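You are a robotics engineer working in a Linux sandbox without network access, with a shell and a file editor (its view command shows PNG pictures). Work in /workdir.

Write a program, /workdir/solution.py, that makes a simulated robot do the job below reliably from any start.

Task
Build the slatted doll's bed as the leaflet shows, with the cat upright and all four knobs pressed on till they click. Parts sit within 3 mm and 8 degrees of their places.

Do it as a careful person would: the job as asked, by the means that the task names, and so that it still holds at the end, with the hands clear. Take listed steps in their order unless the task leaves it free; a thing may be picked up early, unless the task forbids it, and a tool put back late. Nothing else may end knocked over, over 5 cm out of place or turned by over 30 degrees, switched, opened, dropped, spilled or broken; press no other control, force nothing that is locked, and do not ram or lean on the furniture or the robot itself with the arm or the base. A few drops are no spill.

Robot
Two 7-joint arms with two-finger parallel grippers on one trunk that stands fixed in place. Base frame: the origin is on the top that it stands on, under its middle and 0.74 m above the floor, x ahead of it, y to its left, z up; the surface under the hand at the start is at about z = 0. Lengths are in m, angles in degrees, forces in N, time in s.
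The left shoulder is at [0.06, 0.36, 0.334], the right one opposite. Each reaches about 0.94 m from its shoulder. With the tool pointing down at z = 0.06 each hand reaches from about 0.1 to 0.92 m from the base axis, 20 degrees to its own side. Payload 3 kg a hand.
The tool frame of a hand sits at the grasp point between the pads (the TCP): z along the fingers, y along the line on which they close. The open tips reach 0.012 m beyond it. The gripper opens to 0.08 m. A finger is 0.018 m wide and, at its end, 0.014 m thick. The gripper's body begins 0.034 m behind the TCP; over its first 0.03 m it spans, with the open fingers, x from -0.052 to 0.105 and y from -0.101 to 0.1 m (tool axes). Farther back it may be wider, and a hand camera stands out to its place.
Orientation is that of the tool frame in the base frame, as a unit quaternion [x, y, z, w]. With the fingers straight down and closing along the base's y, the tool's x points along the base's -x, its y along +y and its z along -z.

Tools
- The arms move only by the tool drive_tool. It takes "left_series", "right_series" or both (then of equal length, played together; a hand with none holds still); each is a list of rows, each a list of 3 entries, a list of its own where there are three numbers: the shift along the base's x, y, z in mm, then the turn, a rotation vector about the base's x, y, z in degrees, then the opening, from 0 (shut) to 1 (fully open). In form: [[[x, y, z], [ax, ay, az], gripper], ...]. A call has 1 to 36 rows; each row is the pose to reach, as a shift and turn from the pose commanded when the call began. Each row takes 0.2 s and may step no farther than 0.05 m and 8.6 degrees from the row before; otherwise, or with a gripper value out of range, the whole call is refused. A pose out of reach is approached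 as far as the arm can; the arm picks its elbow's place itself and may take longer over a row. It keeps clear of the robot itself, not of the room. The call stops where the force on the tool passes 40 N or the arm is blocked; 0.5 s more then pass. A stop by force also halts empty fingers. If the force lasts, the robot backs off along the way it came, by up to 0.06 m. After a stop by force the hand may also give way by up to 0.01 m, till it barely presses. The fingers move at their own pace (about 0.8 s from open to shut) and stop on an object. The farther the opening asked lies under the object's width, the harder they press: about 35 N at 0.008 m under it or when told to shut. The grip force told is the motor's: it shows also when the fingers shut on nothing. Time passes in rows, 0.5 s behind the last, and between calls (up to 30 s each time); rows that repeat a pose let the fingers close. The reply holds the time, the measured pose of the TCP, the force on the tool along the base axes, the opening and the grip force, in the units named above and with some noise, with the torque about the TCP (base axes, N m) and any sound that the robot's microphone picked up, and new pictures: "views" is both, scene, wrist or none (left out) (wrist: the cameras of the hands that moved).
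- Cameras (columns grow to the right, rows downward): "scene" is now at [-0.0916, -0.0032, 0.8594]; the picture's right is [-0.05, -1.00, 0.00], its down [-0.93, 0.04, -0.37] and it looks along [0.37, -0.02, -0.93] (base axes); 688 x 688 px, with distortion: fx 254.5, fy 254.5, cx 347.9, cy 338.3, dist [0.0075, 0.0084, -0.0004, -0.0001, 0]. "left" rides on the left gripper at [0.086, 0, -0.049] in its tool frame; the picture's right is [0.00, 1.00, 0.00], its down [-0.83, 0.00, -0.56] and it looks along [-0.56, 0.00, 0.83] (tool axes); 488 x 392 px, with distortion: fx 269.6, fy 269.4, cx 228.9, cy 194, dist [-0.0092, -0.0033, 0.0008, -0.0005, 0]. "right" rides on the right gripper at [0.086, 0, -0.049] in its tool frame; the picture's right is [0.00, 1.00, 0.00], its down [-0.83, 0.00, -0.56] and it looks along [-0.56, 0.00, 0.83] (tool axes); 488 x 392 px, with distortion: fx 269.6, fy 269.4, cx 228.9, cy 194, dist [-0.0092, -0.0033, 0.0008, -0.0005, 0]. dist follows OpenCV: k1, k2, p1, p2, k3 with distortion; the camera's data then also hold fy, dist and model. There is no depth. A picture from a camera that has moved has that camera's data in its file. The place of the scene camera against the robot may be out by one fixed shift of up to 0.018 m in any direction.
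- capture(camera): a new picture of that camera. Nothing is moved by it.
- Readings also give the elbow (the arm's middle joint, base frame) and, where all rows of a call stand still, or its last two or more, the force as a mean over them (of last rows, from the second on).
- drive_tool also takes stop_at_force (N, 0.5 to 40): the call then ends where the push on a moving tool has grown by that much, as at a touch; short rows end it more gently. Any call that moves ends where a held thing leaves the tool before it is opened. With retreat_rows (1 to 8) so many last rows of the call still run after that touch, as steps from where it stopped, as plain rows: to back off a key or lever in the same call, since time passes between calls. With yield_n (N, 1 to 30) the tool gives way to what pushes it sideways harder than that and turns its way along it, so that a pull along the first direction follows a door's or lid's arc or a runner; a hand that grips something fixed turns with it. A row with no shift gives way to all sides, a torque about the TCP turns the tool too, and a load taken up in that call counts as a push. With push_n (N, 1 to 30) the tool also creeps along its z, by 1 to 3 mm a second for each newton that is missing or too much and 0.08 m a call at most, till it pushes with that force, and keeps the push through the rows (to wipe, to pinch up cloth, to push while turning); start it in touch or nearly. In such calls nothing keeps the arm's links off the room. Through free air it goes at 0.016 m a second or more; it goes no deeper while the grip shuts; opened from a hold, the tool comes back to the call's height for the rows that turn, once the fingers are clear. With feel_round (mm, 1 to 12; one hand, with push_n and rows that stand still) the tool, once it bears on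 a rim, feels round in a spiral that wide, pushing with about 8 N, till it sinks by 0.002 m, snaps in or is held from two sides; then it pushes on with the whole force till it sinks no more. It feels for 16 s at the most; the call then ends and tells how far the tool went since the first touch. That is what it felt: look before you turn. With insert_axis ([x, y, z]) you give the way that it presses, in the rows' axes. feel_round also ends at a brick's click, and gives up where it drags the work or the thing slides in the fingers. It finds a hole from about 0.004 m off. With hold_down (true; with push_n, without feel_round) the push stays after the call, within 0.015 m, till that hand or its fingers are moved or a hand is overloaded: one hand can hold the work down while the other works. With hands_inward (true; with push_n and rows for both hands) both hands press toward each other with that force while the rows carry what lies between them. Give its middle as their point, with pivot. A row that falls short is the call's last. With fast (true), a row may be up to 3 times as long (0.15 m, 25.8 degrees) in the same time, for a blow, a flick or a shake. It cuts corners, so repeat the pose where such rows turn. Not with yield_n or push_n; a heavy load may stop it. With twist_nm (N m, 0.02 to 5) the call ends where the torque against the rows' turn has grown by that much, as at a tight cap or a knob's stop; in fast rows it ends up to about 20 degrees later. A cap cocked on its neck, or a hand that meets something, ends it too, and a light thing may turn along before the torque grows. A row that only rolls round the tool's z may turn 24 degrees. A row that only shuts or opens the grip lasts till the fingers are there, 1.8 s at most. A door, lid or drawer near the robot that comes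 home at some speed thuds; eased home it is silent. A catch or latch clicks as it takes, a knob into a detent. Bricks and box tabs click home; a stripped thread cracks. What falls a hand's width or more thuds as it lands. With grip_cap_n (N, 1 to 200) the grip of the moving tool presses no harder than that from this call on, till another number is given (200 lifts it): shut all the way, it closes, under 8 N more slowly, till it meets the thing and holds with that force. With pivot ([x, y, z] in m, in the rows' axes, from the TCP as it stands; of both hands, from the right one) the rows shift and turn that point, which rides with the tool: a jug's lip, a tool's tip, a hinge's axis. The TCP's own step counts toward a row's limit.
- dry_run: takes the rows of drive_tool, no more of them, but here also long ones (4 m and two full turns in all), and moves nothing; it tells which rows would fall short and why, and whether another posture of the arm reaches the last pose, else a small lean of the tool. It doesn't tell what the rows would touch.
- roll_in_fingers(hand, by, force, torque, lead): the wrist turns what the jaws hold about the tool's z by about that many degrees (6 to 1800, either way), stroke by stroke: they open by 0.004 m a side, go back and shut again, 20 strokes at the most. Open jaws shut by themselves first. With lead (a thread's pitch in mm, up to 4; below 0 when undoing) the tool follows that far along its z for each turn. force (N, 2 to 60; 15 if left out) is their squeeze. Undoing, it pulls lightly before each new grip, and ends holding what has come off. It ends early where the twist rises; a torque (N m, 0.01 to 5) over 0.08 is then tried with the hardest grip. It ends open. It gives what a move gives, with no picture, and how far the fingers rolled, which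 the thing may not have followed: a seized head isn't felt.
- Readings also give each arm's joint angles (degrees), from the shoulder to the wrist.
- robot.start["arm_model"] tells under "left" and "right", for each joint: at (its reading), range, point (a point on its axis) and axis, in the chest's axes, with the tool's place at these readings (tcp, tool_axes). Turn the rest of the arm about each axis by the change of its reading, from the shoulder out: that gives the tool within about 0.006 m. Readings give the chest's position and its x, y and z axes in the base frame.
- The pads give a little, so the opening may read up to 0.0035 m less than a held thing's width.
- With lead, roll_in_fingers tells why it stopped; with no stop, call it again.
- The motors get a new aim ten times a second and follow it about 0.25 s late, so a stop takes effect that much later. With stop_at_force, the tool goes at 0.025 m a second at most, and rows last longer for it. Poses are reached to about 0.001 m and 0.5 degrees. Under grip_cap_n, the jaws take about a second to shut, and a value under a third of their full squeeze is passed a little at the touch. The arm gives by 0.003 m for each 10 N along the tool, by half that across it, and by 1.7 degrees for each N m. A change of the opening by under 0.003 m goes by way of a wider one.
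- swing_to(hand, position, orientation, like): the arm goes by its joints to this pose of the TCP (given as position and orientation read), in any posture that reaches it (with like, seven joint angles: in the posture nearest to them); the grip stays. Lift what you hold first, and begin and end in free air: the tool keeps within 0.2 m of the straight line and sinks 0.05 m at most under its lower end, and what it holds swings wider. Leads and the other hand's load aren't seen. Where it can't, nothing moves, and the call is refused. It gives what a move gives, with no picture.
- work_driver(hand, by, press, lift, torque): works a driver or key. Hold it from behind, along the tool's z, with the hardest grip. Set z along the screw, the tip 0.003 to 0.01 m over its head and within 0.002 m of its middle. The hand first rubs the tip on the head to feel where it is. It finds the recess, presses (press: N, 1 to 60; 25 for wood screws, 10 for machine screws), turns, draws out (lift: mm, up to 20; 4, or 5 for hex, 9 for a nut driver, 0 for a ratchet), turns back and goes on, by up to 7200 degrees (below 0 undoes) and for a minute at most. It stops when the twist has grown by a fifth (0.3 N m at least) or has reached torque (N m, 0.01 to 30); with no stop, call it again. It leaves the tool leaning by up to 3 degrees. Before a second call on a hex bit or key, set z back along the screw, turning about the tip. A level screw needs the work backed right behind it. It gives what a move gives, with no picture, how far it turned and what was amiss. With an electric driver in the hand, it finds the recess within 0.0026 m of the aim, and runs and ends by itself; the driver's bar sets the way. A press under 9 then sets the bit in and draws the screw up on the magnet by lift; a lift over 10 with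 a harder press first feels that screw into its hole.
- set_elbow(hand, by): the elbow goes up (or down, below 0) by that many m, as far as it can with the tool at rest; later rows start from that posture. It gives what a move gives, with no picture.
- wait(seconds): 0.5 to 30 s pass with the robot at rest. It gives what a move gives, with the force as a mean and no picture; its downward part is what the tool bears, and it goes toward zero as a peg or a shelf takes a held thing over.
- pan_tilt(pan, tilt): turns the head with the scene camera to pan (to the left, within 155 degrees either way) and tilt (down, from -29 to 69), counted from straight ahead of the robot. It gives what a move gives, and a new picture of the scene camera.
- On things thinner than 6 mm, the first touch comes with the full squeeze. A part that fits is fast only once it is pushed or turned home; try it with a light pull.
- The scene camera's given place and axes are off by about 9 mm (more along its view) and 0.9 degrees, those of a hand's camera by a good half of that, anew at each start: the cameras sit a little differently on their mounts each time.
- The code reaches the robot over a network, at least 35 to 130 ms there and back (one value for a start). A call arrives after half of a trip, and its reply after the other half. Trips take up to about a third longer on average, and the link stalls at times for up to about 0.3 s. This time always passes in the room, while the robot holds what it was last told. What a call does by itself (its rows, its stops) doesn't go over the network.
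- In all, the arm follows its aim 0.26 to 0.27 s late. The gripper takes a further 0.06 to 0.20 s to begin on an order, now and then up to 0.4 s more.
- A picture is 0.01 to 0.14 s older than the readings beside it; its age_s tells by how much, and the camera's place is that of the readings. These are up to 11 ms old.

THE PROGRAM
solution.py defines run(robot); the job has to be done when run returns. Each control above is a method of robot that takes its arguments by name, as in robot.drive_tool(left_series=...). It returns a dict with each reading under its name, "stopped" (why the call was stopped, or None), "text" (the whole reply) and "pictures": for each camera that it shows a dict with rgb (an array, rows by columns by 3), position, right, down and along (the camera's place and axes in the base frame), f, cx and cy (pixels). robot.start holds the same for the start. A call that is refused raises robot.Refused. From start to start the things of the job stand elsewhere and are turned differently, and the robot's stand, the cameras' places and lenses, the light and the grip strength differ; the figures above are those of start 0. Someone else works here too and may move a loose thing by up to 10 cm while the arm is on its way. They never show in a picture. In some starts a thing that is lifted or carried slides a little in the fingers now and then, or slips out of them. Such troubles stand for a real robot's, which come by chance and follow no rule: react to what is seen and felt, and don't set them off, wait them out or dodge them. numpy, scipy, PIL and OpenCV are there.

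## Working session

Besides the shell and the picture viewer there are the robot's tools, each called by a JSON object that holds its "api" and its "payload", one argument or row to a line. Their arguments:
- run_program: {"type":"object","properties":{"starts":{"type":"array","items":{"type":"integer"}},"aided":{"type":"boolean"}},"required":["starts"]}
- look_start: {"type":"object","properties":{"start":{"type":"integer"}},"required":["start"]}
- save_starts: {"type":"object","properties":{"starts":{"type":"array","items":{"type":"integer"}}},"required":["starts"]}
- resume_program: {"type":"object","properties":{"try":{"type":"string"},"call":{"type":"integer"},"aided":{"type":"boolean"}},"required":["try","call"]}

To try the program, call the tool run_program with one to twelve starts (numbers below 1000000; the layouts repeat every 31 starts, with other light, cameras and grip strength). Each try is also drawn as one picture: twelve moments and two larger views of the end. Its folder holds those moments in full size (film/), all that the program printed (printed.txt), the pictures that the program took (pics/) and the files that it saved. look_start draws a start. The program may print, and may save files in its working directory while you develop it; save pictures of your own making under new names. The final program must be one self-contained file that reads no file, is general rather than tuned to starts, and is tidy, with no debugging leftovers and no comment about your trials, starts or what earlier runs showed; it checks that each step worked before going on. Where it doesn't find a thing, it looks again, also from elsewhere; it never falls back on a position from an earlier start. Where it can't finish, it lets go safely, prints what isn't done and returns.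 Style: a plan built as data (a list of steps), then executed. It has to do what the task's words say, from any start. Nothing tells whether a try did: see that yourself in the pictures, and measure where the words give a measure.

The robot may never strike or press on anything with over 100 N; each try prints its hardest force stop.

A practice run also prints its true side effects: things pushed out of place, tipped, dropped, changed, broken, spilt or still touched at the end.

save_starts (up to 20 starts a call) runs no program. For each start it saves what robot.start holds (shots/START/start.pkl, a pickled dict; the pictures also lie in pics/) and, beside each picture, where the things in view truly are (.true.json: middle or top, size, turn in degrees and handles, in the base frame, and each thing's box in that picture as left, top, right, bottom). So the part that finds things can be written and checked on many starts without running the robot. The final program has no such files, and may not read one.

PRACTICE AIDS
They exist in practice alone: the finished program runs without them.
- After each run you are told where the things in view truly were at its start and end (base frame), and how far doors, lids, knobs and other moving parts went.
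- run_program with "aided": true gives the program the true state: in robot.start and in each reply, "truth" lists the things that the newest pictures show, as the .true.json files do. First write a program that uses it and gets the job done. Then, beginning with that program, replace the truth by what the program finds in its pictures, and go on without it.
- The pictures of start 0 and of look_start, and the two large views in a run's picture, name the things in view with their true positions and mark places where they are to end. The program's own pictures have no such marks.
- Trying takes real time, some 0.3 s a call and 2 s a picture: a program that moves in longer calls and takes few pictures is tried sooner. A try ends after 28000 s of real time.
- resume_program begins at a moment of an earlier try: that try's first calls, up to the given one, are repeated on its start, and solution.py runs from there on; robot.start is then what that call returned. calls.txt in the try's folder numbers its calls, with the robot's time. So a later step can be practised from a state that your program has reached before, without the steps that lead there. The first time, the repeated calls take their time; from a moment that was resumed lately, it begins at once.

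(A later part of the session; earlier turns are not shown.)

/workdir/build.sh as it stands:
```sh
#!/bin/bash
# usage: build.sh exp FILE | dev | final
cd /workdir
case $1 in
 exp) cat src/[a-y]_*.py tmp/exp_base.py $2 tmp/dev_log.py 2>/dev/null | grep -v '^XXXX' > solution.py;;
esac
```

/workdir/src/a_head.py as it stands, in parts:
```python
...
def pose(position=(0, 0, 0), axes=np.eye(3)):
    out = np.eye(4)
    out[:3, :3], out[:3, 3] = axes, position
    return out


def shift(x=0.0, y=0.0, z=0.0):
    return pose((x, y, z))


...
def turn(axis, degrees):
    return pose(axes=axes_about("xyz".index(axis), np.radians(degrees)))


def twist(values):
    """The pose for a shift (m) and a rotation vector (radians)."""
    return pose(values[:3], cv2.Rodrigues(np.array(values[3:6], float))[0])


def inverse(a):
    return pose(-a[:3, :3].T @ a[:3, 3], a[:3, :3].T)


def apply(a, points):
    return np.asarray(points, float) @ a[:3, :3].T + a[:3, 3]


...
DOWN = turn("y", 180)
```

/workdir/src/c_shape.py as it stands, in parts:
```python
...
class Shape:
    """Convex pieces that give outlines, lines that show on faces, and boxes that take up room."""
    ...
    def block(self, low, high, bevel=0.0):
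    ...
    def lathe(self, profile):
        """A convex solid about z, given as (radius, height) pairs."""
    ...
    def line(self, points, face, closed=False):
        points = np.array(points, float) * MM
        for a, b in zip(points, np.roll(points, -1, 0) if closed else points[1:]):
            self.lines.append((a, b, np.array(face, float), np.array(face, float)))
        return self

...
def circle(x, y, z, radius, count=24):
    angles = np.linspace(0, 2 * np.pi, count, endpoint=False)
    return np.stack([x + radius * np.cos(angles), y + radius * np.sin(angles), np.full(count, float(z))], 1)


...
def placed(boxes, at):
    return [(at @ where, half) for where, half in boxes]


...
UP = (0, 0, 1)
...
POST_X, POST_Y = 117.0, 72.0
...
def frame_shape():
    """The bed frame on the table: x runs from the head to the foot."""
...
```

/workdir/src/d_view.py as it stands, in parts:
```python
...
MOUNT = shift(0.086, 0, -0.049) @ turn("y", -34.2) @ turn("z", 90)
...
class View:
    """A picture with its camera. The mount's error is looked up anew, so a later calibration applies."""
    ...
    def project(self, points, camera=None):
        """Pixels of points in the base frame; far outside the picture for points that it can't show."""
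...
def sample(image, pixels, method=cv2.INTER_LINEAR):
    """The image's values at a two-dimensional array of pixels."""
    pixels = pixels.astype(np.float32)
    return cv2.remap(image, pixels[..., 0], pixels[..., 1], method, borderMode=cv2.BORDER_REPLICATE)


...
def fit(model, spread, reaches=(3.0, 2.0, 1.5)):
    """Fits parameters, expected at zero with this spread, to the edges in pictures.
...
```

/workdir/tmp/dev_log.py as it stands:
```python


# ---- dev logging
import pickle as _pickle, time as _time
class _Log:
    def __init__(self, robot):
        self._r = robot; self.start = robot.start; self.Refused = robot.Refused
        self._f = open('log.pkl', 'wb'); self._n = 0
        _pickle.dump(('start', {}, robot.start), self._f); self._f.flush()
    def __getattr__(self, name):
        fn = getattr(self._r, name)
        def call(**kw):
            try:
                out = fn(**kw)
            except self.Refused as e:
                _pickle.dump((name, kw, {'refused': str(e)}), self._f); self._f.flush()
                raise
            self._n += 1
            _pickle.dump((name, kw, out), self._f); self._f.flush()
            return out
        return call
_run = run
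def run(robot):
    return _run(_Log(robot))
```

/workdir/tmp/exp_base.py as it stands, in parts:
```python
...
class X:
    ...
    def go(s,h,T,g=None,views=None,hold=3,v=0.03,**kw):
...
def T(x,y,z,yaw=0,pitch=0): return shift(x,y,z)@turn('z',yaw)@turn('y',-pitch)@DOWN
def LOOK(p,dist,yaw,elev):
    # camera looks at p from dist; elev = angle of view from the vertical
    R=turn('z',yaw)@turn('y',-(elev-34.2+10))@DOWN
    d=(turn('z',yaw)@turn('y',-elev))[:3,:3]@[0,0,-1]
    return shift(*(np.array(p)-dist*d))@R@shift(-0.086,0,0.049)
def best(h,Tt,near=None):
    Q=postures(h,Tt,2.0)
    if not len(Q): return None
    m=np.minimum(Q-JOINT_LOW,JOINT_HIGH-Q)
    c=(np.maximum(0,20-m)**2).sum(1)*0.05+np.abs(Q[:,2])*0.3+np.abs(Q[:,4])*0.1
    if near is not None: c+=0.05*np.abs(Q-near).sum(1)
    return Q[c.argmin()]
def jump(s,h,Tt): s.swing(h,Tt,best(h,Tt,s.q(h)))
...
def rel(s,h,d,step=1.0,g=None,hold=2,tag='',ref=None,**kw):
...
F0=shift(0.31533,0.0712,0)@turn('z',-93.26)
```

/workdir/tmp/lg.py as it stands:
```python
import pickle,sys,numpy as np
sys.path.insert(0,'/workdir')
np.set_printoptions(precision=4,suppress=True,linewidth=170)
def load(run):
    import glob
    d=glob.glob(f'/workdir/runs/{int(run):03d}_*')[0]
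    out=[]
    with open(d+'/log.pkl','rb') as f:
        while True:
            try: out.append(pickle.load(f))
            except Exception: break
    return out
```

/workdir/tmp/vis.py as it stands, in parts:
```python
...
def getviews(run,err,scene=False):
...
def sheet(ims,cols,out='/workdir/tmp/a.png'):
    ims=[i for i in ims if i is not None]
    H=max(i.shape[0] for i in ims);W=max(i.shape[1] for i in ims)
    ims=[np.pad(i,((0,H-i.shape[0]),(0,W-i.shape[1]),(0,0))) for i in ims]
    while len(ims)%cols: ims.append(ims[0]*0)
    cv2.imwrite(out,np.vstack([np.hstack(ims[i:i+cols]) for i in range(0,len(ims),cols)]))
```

```bash
cd /workdir
cat >> src/c_shape.py <<'EOF'


def bar_shape(thick, long, high, bevel=1.0):
    return Shape().block((-thick / 2, -long / 2, 0), (thick / 2, long / 2, high), bevel)


def post_shape(shoulder):
    shape = Shape().block((-6, -6, 0), (6, 6, 16), 0.6).block((-11, -11, 15), (11, 11, shoulder), 1.0)
    return shape.lathe([(4, shoulder - 1), (4, shoulder + 23.6), (2.6, shoulder + 25.6)])


def rail_shape():
    shape = bar_shape(26.3, 176, 16.2, 1.2)
    for y in (-POST_Y, POST_Y):
        shape.line(circle(0, y, 16.2, 4.7), UP, True)
    return shape


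def ball_shape():
    angles = np.radians(np.linspace(-45, 89, 10))
    return Shape().lathe([(9.5, 0), (9.5, 12)]).lathe(list(zip(13 * np.cos(angles), 21 + 13 * np.sin(angles))))


def cap_shape():
    return Shape().lathe([(12, 0), (12, 14.2), (7.7, 18.3)])


def holder_shape():
    return Shape().block((-104, -85.6, 0), (97, 85.6, 18), 1.5)


SHAPES = {"frame": frame_shape(), "holder": holder_shape(), "lath": bar_shape(20, 147, 11.5),
          "slat": bar_shape(8, 20, 107), "panel": bar_shape(6, 104, 67), "tall post": post_shape(100),
          "short post": post_shape(60), "head rail": rail_shape(), "foot rail": rail_shape(),
          "ball knob": ball_shape(), "cap knob": cap_shape()}
EOF
cat >> tmp/exp_base.py <<'EOF'
ERR0={'left':np.array([.58,-1.27,-3.13,6.15,6.29,2.37])*1e-3,'right':np.array([3.28,2.08,-2.14,8.83,3.01,0])*1e-3,'scene':np.zeros(6)}
def at(x,y,z=0,yaw=0): return shift(x/1e3,y/1e3,z/1e3)@turn('z',yaw)
def G(z,side=1,tilt=0,y=0): return shift(0,y/1e3,z/1e3)@turn('z',90*side)@turn('y',-tilt)@DOWN
def view(s,h):
    p=s.robot.capture(camera=h)['pictures'][h]
    return View(h,p,ERR0,s.at(h),s.r[h+'_grip_width'])
def refit(vs,kind,A,free=(0,1,5),spread=None,blk=(),reaches=(7,5,3,2,1.5),tag=''):
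    free=list(free)
    def P(v):
        e=np.zeros(6); e[free]=v; return A@twist(e)
    sp=np.array([.004,.004,.004,.03,.03,.03])[free] if spread is None else spread
    v,c,a=fit(lambda v:[(w,w.camera,SHAPES[kind],P(v),list(blk)) for w in vs],sp,reaches)
    k=np.array([1e3,1e3,1e3,57.3,57.3,57.3])[free]
    print('  fit',tag,kind,(v*k).round(2),'sd',(np.sqrt(np.diag(c))*k).round(2),'agree',round(a,2))
    return P(v)
def pick(s,h,A,g,opening,above=0.06):
    Q=A@g
    s.jump(h,shift(0,0,above+0.04)@Q); s.go(h,shift(0,0,above)@Q,g=opening/80,hold=0); s.go(h,Q,v=0.015)
    s.rel(h,[0,0,0],g=0,tag='shut',ref=Q); held=inverse(s.at(h))@A
    s.rel(h,[0,0,above*1000],step=6,tag='lift',ref=Q)
    return held
X.view=view;X.pick=pick
EOF
cat > tmp/k2.py <<'EOF'
import sys; sys.path.insert(0,'/workdir/tmp')
from vis import *
exec(open('/workdir/tmp/exp_base.py').read())
for pr in [(0.35,-0.08,0.40)]:
  for roll in range(0,360,45):
    R=shift(*pr)@turn('x',-90)@turn('z',roll)
    q=best('right',R); print('R',roll,None if q is None else q.round())
  for roll in range(0,360,45):
    C=shift(pr[0],pr[1]+0.14,pr[2])@turn('x',90)@turn('z',roll); L=C@inverse(MOUNT)
    q=best('left',L); print('L',roll,L[:3,3].round(3),None if q is None else q.round())
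EOF
python3 tmp/k2.py
```

```text
R 0 [  95.  -85.  -67.  171.   35.    4. -192.]
R 45 [  15.  -35.    2.  165.  102.   78. -176.]
R 90 [  26.  -35.   -7.  164.  100.   72. -132.]
R 135 [ 15. -35.   2. 165. 102.  78. -86.]
R 180 [ 26. -35.  -7. 164. 100.  72. -42.]
R 225 [ 15. -35.   2. 165. 102.  78.   4.]
R 270 [ 26. -35.  -7. 164. 100.  72.  48.]
R 315 [ 15. -35.   2. 165. 102.  78.  94.]
L 0 [ 0.35  -0.029  0.444] [ 50. -30.  -2. 146.  65.  37. -88.]
L 45 [ 0.319 -0.029  0.431] [  64.  -30.    0.  144.  134.    1. -184.]
L 90 [ 0.306 -0.029  0.4  ] None
L 135 [ 0.319 -0.029  0.369] [122. -79. -89. 161. 142.  50.  -2.]
L 180 [ 0.35  -0.029  0.356] [ 37.   4.  -4. 156. 132. 112.  18.]
L 225 [ 0.381 -0.029  0.369] [  7.  10.  18. 138. 101. 108. -16.]
L 270 [ 0.394 -0.029  0.4  ] [126. -81. -82. 136.  13.  41.  -2.]
L 315 [ 0.381 -0.029  0.431] [ 43. -14. -11. 133.  70.  72. -64.]
```

```bash
cd /workdir && cat > tmp/e6.py <<'EOF'
def run(robot):
    x=X(robot); h='right'
    x.jump('left',T(0.42,0.35,0.36))
    pr=(0.35,-0.12,0.40)
    R=shift(*pr)@turn('x',-90)@turn('z',180)
    def L(d,dx=0): return shift(pr[0]+dx,pr[1]+d,pr[2])@turn('x',90)@inverse(MOUNT)
    x.jump('left',L(0.3))
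    for kind,A,g,op in (('head rail',at(425.15,-177.74,0,-170.4),G(13.5,1),42),('foot rail',at(494.3,-350,0,-2.5),G(13.5,1),42),('cap knob',at(363,-271.3,0,-90),G(13.5,1),40),('ball knob',at(466.2,98.8,0,-90),G(21,1),42)):
        if kind=='ball knob': A=at(485.4,-40.2,0,90); g=G(21,1,-20)
        if kind=='ball knob': break
        held=x.pick(h,A,g,op)
        x.jump(h,shift(0,0,0.25)@A@g)
        x.jump(h,R)
        x.go('left',L(0.155),views='wrist'); robot.capture(camera='right')
        x.go(h,R@turn('y',0)@turn('x',25)); robot.capture(camera='left')
        if 'rail' in kind:
            x.go(h,shift(0.04)@R@turn('y',25)); robot.capture(camera='left')
        x.go('left',L(0.3))
        x.jump(h,shift(0,0,0.25)@A@g); x.go(h,shift(0,0,0.01)@A@g)
        x.rel(h,[0,0,-12],step=1,stop_at_force=3,tag='down',ref=A@g); x.rel(h,[0,0,0],g=op/80); x.rel(h,[0,0,80],step=20)
EOF
./build.sh exp tmp/e6.py
```

```text
(no output)
```

{"api": "run_program", "payload": {
  "starts": [0]
}}

```text
start 0: the program ran to its end; ended at 122 s after 57 calls; force stops 0; side effects: none; picture: runs/010_start0/film.png
truly, at the start (base frame, m): doll bed frame middle [0.315, 0.071, 0.025], turned -93.0 degrees; bed lath middle [0.301, -0.094, 0.006], turned -90.0 degrees; bed lath middle [0.286, -0.163, 0.006], turned -95.0 degrees; bed lath middle [0.305, -0.217, 0.006], turned -90.0 degrees; bed lath middle [0.129, -0.014, 0.006], turned 0.0 degrees; bed lath middle [0.146, -0.214, 0.006], turned 174.0 degrees; headboard slat middle [0.346, 0.407, 0.06], turned -85.0 degrees; headboard slat middle [0.35, 0.356, 0.06], turned -85.0 degrees; headboard slat middle [0.354, 0.304, 0.06], turned -85.0 degrees; headboard slat middle [0.358, 0.252, 0.06], turned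 -85.0 degrees; footboard panel middle [0.29, 0.327, 0.04], turned -85.0 degrees; tall bed post middle [0.407, 0.412, 0.069], turned -85.0 degrees; tall bed post middle [0.412, 0.361, 0.069], turned -85.0 degrees; head rail middle [0.425, -0.178, 0.008], turned -170.0 degrees; short bed post middle [0.474, 0.4, 0.043], turned -10.0 degrees; short bed post middle [0.187, 0.266, 0.043], turned -83.0 degrees
truly, at the end (base frame, m): doll bed frame middle [0.315, 0.071, 0.025], turned -93.0 degrees; bed lath middle [0.301, -0.094, 0.006], turned -90.0 degrees; bed lath middle [0.286, -0.163, 0.006], turned -95.0 degrees; bed lath middle [0.305, -0.217, 0.006], turned -90.0 degrees; bed lath middle [0.129, -0.014, 0.006], turned 0.0 degrees; bed lath middle [0.146, -0.214, 0.006], turned 174.0 degrees; headboard slat middle [0.346, 0.407, 0.06], turned -85.0 degrees; headboard slat middle [0.35, 0.356, 0.06], turned -85.0 degrees; headboard slat middle [0.354, 0.304, 0.06], turned -85.0 degrees; headboard slat middle [0.358, 0.252, 0.06], turned -85.0 degrees; footboard panel middle [0.29, 0.327, 0.04], turned -85.0 degrees; tall bed post middle [0.407, 0.412, 0.069], turned -85.0 degrees; tall bed post middle [0.412, 0.361, 0.069], turned -85.0 degrees; head rail middle [0.425, -0.175, 0.008], turned -170.0 degrees; short bed post middle [0.474, 0.4, 0.043], turned -10.0 degrees; short bed post middle [0.187, 0.266, 0.043], turned -83.0 degrees
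s on the row's line, as far along as the tool got"]
   [ 494.1 -349.7   12.9] F [0.1, -0.6, -1.1] [0.0, 0.0, 0.01] w 0.0426 0.0 dt1.4 []
   [ 496.1 -350.9   93.1] F [0.9, -0.8, -0.4] [0.01, -0.03, -0.01] w 0.0426 0.1 dt1.7 []
swing right [ 0.363  -0.2713  0.1135] err [ 0.5 -0.3  0.5] [-0.23  0.23 -0.  ] [ 11.6  -9.6   5.5 171.1   2.3  18.7  14.8] [ 15.5676  -9.5336   0.8928 171.2683   0.4718  18.2648  16.    ] None 3.200000000000003
right [ 0.363  -0.2713  0.0735] err [ 0.7 -0.3 -0.1] [ 0.23 -0.11  0.11] [ 10.3   1.3   5.8 170.3   0.2   8.3  15.9] None [-1.2, 0.1, -0.4] 0.0404
right [ 0.363  -0.2713  0.0135] err [0.7 0.5 0.9] [ 0.23 -0.11  0.  ] [ 15.6  17.6  -0.9 166.6  -5.5  -4.4  20.3] None [0.2, -0.4, 0.0] 0.0404
  shut [0.7 0.5 1. ] F [0.6, -0.3, 0.6] [0.02, 0.02, 0.04] w 0.0227 35.1 dt1.5 []
  lift [-0.4  0.8 60.4] F [0.2, 0.1, 0.0] [0.0, 0.02, 0.0] w 0.0227 35.1 dt3.0 []
swing right [ 0.363  -0.2713  0.2635] err [ 0.1  0.4 -0.3] [-0.11  0.    0.11] [ 14.9 -37.9   1.6 164.6   1.1  53.3  15.5] [ 15.8252 -37.9892   0.5307 164.6859   0.4074  53.3028  16.    ] None 1.9000000000000057
swing right [ 0.35 -0.12  0.4 ] err [-0.1 -0.1 -0.2] [-0.16 -0.16 -0.16] [ 17.6 -37.6  -8.  166.4  93.3  78.  -40. ] [ 17.2687 -37.3816  -7.8376 166.3222  93.3881  78.4877 -40.    ] None 2.8999999999999915
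left [ 0.35   -0.0539  0.4436] err [0.8    0.6661 0.9132] [0.02 0.11 0.03] [ 31.5 -27.3  15.2 141.9  73.7  42.4 -91. ] None [-0.5, 0.1, 0.2] 0.0798
right [ 0.35 -0.12  0.4 ] err [0.3 0.4 0.3] [-0.    0.1   0.06] [ 13.9 -44.2   2.8 161.4  75.1  66.5 -20.3] None [-0.1, -0.3, -0.8] 0.0227
left [0.35   0.0911 0.4436] err [ 1.2    -1.9339  1.1132] [0.02 0.11 0.03] [ 25.5 -44.3   0.9 154.1  62.   58.  -93.2] None [0.2, -0.4, -0.7] 0.0798
swing right [ 0.363  -0.2713  0.2635] err [-0.1  0.3  0.2] [-0.11  0.   -0.  ] [ 15.4 -38.    1.1 164.7   0.8  53.4  15.8] [ 15.8252 -37.9892   0.5307 164.6859   0.4074  53.3028  16.    ] None 2.5
right [ 0.363  -0.2713  0.0235] err [ 0.  -0.1  0.1] [-0.  0.  0.] [ 16.1  15.   -0.5 167.4  -2.7  -2.4  18.3] None [-0.3, 0.0, 1.0] 0.0228
  down [0.8 0.8 1.3] F [0.7, 0.6, 0.5] [0.0, -0.01, 0.01] w 0.0228 34.8 dt2.7 ["stopped in row 11 (right hand): the force on the tool changed by as much as was asked; the commanded pose now lies on the row's line, as far along as the tool got"]
   [ 363.7 -271.4   14.6] F [-0.1, 0.1, 0.1] [0.02, 0.02, -0.01] w 0.0398 0.0 dt1.6 []
   [ 362.2 -272.4   93.8] F [0.1, 0.7, 0.2] [-0.01, 0.02, 0.01] w 0.0398 0.0 dt1.7 []
```

```bash
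cd /workdir && ls runs/010_start0/pics | grep png; cat tmp/mont.py; python3 - <<'EOF'
import cv2,glob,numpy as np
fs=[f for f in sorted(glob.glob('/workdir/runs/010_start0/pics/*.png')) if not f.split('/')[-1].startswith('000')]
ims=[cv2.imread(f) for f in fs]
ims=[np.clip(i*1.3,0,255).astype('u1') for i in ims if i.shape[0]==392]
while len(ims)%4: ims.append(ims[0]*0)
cv2.imwrite('/workdir/tmp/a.png',np.vstack([np.hstack(ims[i:i+4]) for i in range(0,len(ims),4)]))
EOF
```

```text
000_left.png
000_right.png
000_scene.png
012_left.png
014_right.png
016_left.png
019_left.png
037_left.png
039_right.png
041_left.png
043_left.png
062_left.png
064_right.png
066_left.png
import cv2,numpy as np,sys
# usage: mont.py out cols scale rot files...
out,cols,sc,rot=sys.argv[1],int(sys.argv[2]),float(sys.argv[3]),int(sys.argv[4])
ims=[]
for f in sys.argv[5:]:
    im=cv2.imread(f)
    if rot: im=im[::-1,::-1]
    im=cv2.resize(im,None,fx=sc,fy=sc,interpolation=cv2.INTER_CUBIC if sc>1 else cv2.INTER_AREA)
    cv2.putText(im,f.split('/')[-1][:-4],(3,14),0,0.5,(0,0,255),1)
    ims.append(im)
H=max(i.shape[0] for i in ims);W=max(i.shape[1] for i in ims)
ims=[np.pad(i,((0,H-i.shape[0]),(0,W-i.shape[1]),(0,0))) for i in ims]
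while len(ims)%cols: ims.append(ims[0]*0)
cv2.imwrite(out,np.vstack([np.hstack(ims[i:i+cols]) for i in range(0,len(ims),cols)]))
```

View /workdir/tmp/a.png

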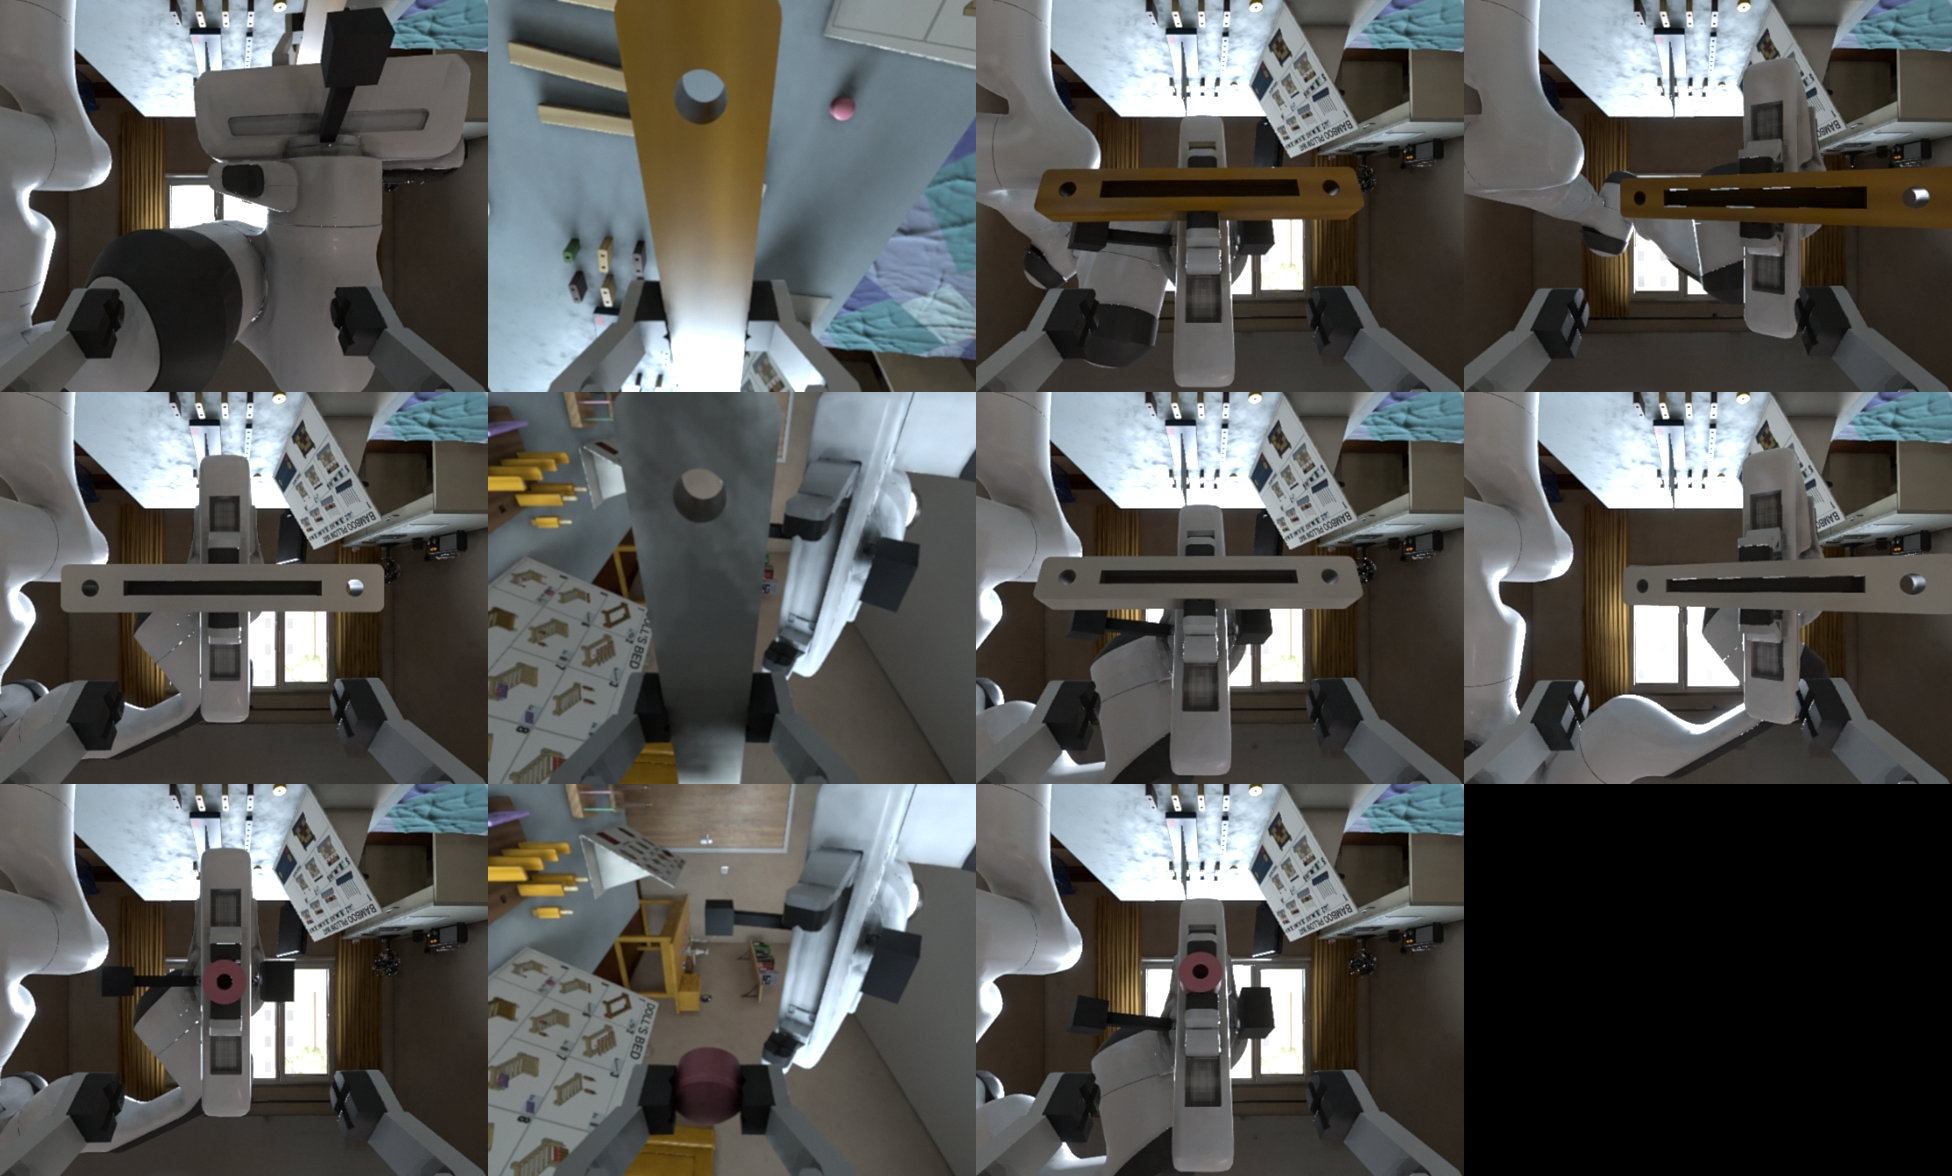

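```bash
cd /workdir && cat > tmp/k3.py <<'EOF'
import sys; sys.path.insert(0,'/workdir/tmp')
from vis import *
exec(open('/workdir/tmp/exp_base.py').read())
V=getviews(10,ERR0)
ims=[]
for v in V[2:]:
    if v.name!='left': continue
    r=v.r; Tr=pose(r['right_position'],Rotation.from_quat(r['right_orientation']).as_matrix())
    print(v.call,Tr[:3,3],r['right_grip_width'])
    if abs(Tr[2,3]-0.4)>0.01: continue
    s=10
    xs,ys=np.meshgrid(np.arange(-95*s,95*s)/s,np.arange(-16*s,16*s)/s)
    P=apply(Tr,np.stack([xs,ys,np.full_like(xs,13.5)],-1)/1000)
    im=sample(v.rgb[...,::-1].copy(),v.project(P),cv2.INTER_CUBIC)
    im=np.clip(im*2.0,0,255).astype('u1')
    for k in range(-90,91,10): cv2.line(im,((k+95)*s,0),((k+95)*s,12),(0,0,255),1)
    for k in range(-15,16,5): cv2.line(im,(0,(k+16)*s),(30,(k+16)*s),(0,0,255),1)
    ims.append(im)
sheet(ims[:6],1)
EOF
python3 tmp/k3.py; grep -n refus runs/010_start0/printed.txt
```

```text
10 [ 0.4251 -0.1777  0.2636] 0.0251
13 [ 0.3498 -0.1209  0.4005] 0.0251
15 [ 0.3891 -0.1184  0.3999] 0.0251
29 [ 0.3494 -0.1197  0.4001] 0.0251
32 [ 0.3497 -0.1197  0.3993] 0.0251
34 [ 0.3908 -0.1201  0.3989] 0.0251
48 [ 0.3501 -0.1202  0.4   ] 0.0227
51 [ 0.3503 -0.1196  0.4003] 0.0227
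9:refused it found no way there; nothing moved
```

View /workdir/tmp/a.png

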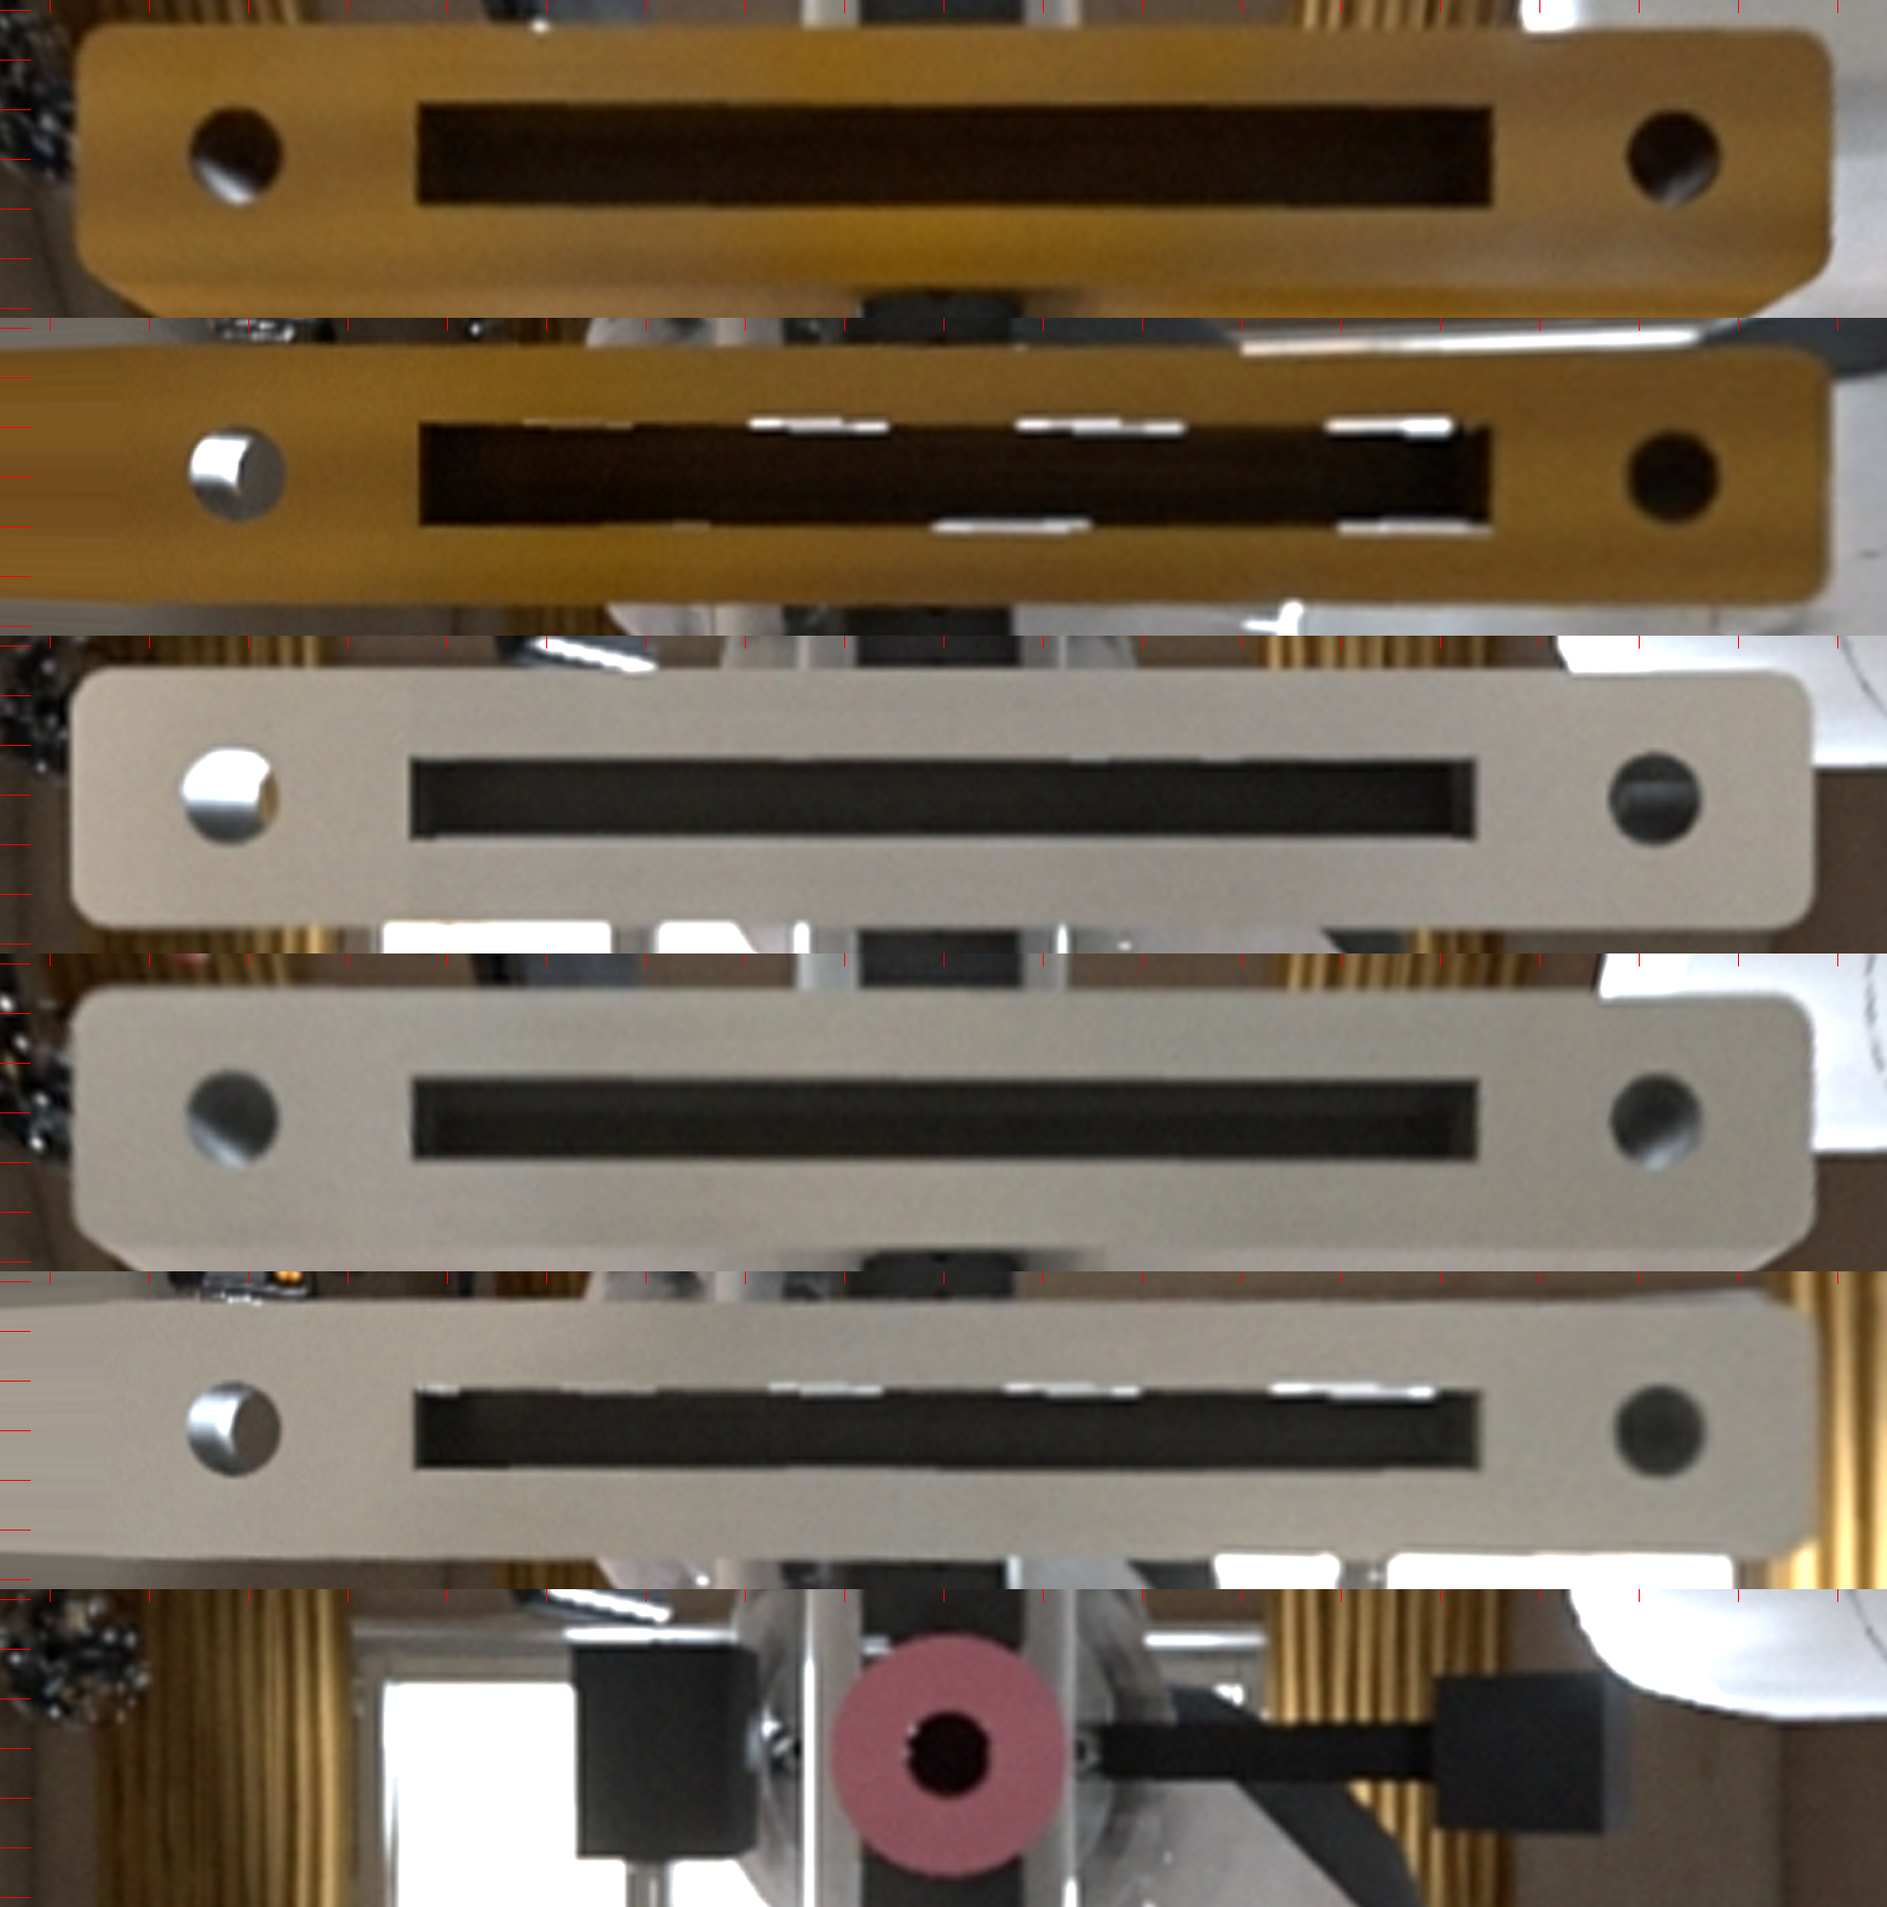

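```bash
cd /workdir
cat >> tmp/exp_base.py <<'EOF'
def wiggle(s,h,ref,amp=1.5,push=3,n=30,yaw=0.0,tag='wig',**kw):
    k=np.arange(1,n+1); env=amp*np.minimum(1,np.minimum(k/(n*0.6),(n-k)/3))
    rows=[[[e*np.cos(i*0.9),e*np.sin(i*0.9),0],[0,0,yaw*e/amp*np.sin(i*0.55)],s.g[h]] for i,e in zip(k,env)]
    t0=s.r['t']; s.r=s.robot.drive_tool(**{h+'_series':rows},push_n=push,**kw)
    s.cmd[h]=shift(0,0,s.at(h)[2,3]-s.cmd[h][2,3])@s.cmd[h]
    extra=[l for l in s.r['text'].split('\n') if not l.startswith(('left','right','t:','chest','head'))]
    print(' ',tag,((s.at(h)[:3,3]-ref[:3,3])*1000).round(2),'F',s.r[h+'_ft_force'],s.r[h+'_ft_torque'],'dt%.1f'%(s.r['t']-t0),extra)
def insert(s,h,kind,held,local,rim,depth,opening,off=(0,0),yaw=0.0,final=None,free=(0,1,2,3,4,5)):
    """local = pose in frame when touching the rim"""
    Q=s.F@local@inverse(held)
    s.jump(h,shift(0,0,0.06)@Q); s.go(h,shift(0,0,0.025)@Q,v=0.015)
    v=s.view(h); A=s.at(h)@held
    s.F=refit([v],'frame',s.F,blk=placed(SHAPES[kind].boxes,A)+s.blk(),tag='hover')
    A2=refit([v],kind,A,free,spread=np.array([.0003,.001,.0005,.01,.003,.003])[list(free)],tag='in hand',reaches=(4,3,2,1.5))
    Q=s.F@shift(off[0]/1e3,off[1]/1e3,0)@local@inverse(held)
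    s.go(h,shift(0,0,0.002)@Q,v=0.01)
    s.rel(h,[0,0,-(depth+5)],step=1,stop_at_force=4,tag='down',ref=Q)
    for i in range(3):
        if (Q[2,3]-s.at(h)[2,3])*1000>depth-3: break
        wiggle(s,h,Q,amp=1.5+i*0.7,yaw=yaw)
        if (Q[2,3]-s.at(h)[2,3])*1000>2.5: s.rel(h,[0,0,-(depth+3)],step=1,stop_at_force=5,tag='down',ref=Q)
    if final: final(Q)
    s.rel(h,[0,0,0],tag='rest',ref=Q)
    s.rel(h,[0,0,0],g=opening/80,tag='open',ref=Q)
    s.rel(h,[0,0,50],step=8,tag='up',ref=Q)
    s.done.append((kind,local@shift(0,0,-depth/1e3)))
    v=s.view(h); s.F=refit([v],'frame',s.F,blk=s.blk(),tag='after')
    s.rel(h,[0,0,50],step=25,tag='up',ref=Q)
X.insert=insert
X.blk=lambda s:[b for k,l in s.done for b in placed(SHAPES[k].boxes,s.F@l)]
EOF
cat > tmp/e7.py <<'EOF'
def run(robot):
    x=X(robot); x.F=F0; x.done=[]
    x.jump('left',T(0.42,0.45,0.36))
    h='right'
    for A,k,off in ((at(305.78,-216.81,0,-90.3),80,(1.2,0.8)),(at(287.1,-163,0,-94.7),40,(-1.0,-1.2))):
        print('== lath'); held=x.pick(h,A,G(13.5,1),36); x.rel(h,[0,0,60],step=20)
        x.insert(h,'lath',held,at(k,0,50),50,6.3,27,off,yaw=0.6)
    x.jump(h,T(0.42,-0.35,0.3)); h='left'
    for A,y,off in ((at(407.5,412.8,6,6.7),72,(0,0)),(at(411.85,360.8,6,4.9),-72,(1.2,-0.8))):
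        print('== post'); held=x.pick(h,A,G(95,-1),36); x.rel(h,[0,0,60],step=20)
        x.insert(h,'tall post',held,at(-117,y,50,90),50,15,32,off)
    for A,y,off in (((345.15,408.2),40.5,(0,0)),((350.2,355.95),13.5,(1.2,0)),((354.3,303.5),-13.5,(0,-1.2)),((358.5,251.9),-40.5,(0,0))):
        print('== slat'); held=x.pick(h,at(*A,6,-85.5),G(95,1),22); x.rel(h,[0,0,80],step=20)
        x.insert(h,'slat',held,at(-117,y,50),50,12,16,off)
    x.go(h,LOOK(apply(x.F,[-0.117,0,0.11]),0.2,-93,50),views='wrist')
    x.go(h,LOOK(apply(x.F,[-0.117,0,0.13]),0.18,-3,35),views='wrist')
    x.jump('left',T(0.42,0.45,0.36))
    import pickle; pickle.dump((x.F,x.done),open('/workdir/tmp/state7.pkl','wb'))
EOF
./build.sh exp tmp/e7.py
```

```text
(no output)
```

{"api": "run_program", "payload": {
  "starts": [0]
}}

```text
start 0: the program ran to its end; ended at 316 s after 150 calls; force stops 0; side effects: none; picture: runs/011_start0/film.png
truly, at the start (base frame, m): doll bed frame middle [0.315, 0.071, 0.025], turned -93.0 degrees; bed lath middle [0.301, -0.094, 0.006], turned -90.0 degrees; bed lath middle [0.286, -0.163, 0.006], turned -95.0 degrees; bed lath middle [0.305, -0.217, 0.006], turned -90.0 degrees; bed lath middle [0.129, -0.014, 0.006], turned 0.0 degrees; bed lath middle [0.146, -0.214, 0.006], turned 174.0 degrees; headboard slat middle [0.346, 0.407, 0.06], turned -85.0 degrees; headboard slat middle [0.35, 0.356, 0.06], turned -85.0 degrees; headboard slat middle [0.354, 0.304, 0.06], turned -85.0 degrees; headboard slat middle [0.358, 0.252, 0.06], turned -85.0 degrees; footboard panel middle [0.29, 0.327, 0.04], turned -85.0 degrees; tall bed post middle [0.407, 0.412, 0.069], turned -85.0 degrees; tall bed post middle [0.412, 0.361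, 0.069], turned -85.0 degrees; head rail middle [0.425, -0.178, 0.008], turned -170.0 degrees; short bed post middle [0.474, 0.4, 0.043], turned -10.0 degrees; short bed post middle [0.187, 0.266, 0.043], turned -83.0 degrees
truly, at the end (base frame, m): doll bed frame middle [0.314, 0.068, 0.025], turned -93.0 degrees; bed lath middle [0.301, -0.094, 0.006], turned -90.0 degrees; bed lath middle [0.297, -0.149, 0.006], turned -98.0 degrees; bed lath middle [0.311, -0.011, 0.05], turned -93.0 degrees; bed lath middle [0.129, -0.014, 0.006], turned 0.0 degrees; bed lath middle [0.146, -0.214, 0.006], turned 174.0 degrees; headboard slat middle [0.357, 0.089, 0.004], turned -93.0 degrees; headboard slat middle [0.334, 0.185, 0.088], turned -93.0 degrees; headboard slat middle [0.307, 0.183, 0.088], turned -93.0 degrees; headboard slat middle [0.28, 0.187, 0.088], turned -93.0 degrees; footboard panel middle [0.29, 0.327, 0.04], turned -85.0 degrees; tall bed post middle [0.452, 0.135, 0.011], turned -55.0 degrees; tall bed post middle [0.241, 0.265, 0.011], turned 167.0 degrees; head rail middle [0.425, -0.178, 0.008], turned -170.0 degrees; short bed post middle [0.474, 0.4, 0.043], turned -10.0 degrees; short bed post middle [0.187, 0.266, 0.043], turned -83.0 degrees
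.4] [0.01, 0.02, -0.02] w 0.0153 0.0 dt1.4 []
== slat
swing left [0.3585 0.2519 0.201 ] err [ 0.  -0.5 -0.2] [-0.01  0.23  0.09] [ 18.6 -28.5   1.6 168.9   1.3  39.8  23.6] [ 19.2699 -28.6725   0.7693 168.9861   0.578   39.6856  24.    ] None 1.3000000000000114
left [0.3585 0.2519 0.161 ] err [-1.  -1.  -0.7] [0.11 0.12 0.09] [ 18.5 -20.6   2.1 170.6   1.4  30.1  23.9] None [0.1, -0.2, 0.1] 0.0214
left [0.3585 0.2519 0.101 ] err [-0.2 -0.1  0.8] [0.11 0.12 0.09] [ 17.8  -6.2   2.4 170.7   0.8  15.6  24. ] None [-0.4, 0.4, -0.9] 0.0214
  shut [-0.2 -0.1  0.8] F [0.1, 0.1, 0.1] [0.01, -0.04, -0.01] w 0.0074 34.7 dt1.4 []
  lift [-2.4  1.5 60.1] F [0.5, -0.4, 0.2] [0.01, 0.03, 0.0] w 0.0074 34.5 dt2.9 []
   [359.1 252.5 242.7] F [-0.6, -0.6, 0.1] [0.0, 0.05, 0.0] w 0.0074 35.0 dt1.8 []
swing left [0.2799 0.1871 0.2058] err [0.0178 0.3941 0.2   ] [0.11 0.   0.23] [ 15.1 -42.6  30.1 173.7  26.9  48.2  17.1] [ 16.6404 -42.0021  28.1117 173.8589  25.2156  47.6316  18.    ] None 1.599999999999966
left [0.2799 0.1871 0.1708] err [ 1.0178  1.5941 -1.    ] [0.11 0.   0.23] [ -0.1 -41.8  51.6 173.7  46.4  46.    4.5] None [-0.4, 0.0, -0.6] 0.0074
  fit hover frame [-0.25  0.09 -0.03] sd [0.12 0.08 0.07] agree 0.97
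  fit in hand slat [-0.15 -0.22  0.07  0.23 -0.1   0.01] sd [0.12 0.61 0.29 0.42 0.08 0.17] agree 0.8
left [0.28   0.1874 0.1478] err [-0.2489 -0.0708 -0.6   ] [0.11 0.   0.26] [ -4.5 -37.7  59.1 173.7  52.4  41.4   1.6] None [-0.3, -0.5, -0.6] 0.0074
  down [ -0.15   0.13 -15.1 ] F [0.4, -0.5, -1.1] [-0.05, -0.02, 0.01] w 0.0074 34.8 dt4.4 []
  rest [ -0.05   0.13 -15.1 ] F [0.0, -0.6, -0.5] [-0.04, -0.01, -0.04] w 0.0074 35.1 dt1.2 []
  open [ -0.05   0.13 -15.1 ] F [0.4, -1.0, -0.1] [-0.03, 0.01, 0.0] w 0.0154 0.0 dt1.5 []
  up [ 0.45 -1.07 34.  ] F [0.0, 0.2, 0.0] [-0.02, 0.01, 0.02] w 0.0154 0.1 dt2.4 []
  fit after frame [-0.06 -0.24 -0.04] sd [0.12 0.08 0.06] agree 0.94
  up [-0.95 -0.97 83.8 ] F [-0.8, 0.3, -0.9] [0.04, 0.01, 0.0] w 0.0154 0.1 dt1.5 []
left [0.3234 0.2399 0.2319] err [ 0.1966  0.6545 -0.1718] [-0.03 -0.14  0.21] [ -33.2  -58.6   47.1  170.6   66.6   79.  -125.6] None [-0.3, 0.9, 0.0] 0.0154
left [0.311  0.1861 0.2454] err [0.5188 0.4334 0.1699] [ 0.04 -0.22  0.13] [-20.7 -84.1  64.8 168.   66.6  78.6 -13. ] None [-0.7, -0.6, -0.2] 0.0154
swing left [0.42 0.45 0.36] err [0.2 0.2 0. ] [-0.23  0.   -0.11] [-14.6 -32.7   0.4 146.2   0.5  66.6 -14.5] [-13.9578 -32.8328  -0.0697 146.3015  -0.0412  66.5313 -14.    ] None 2.6000000000000227
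```

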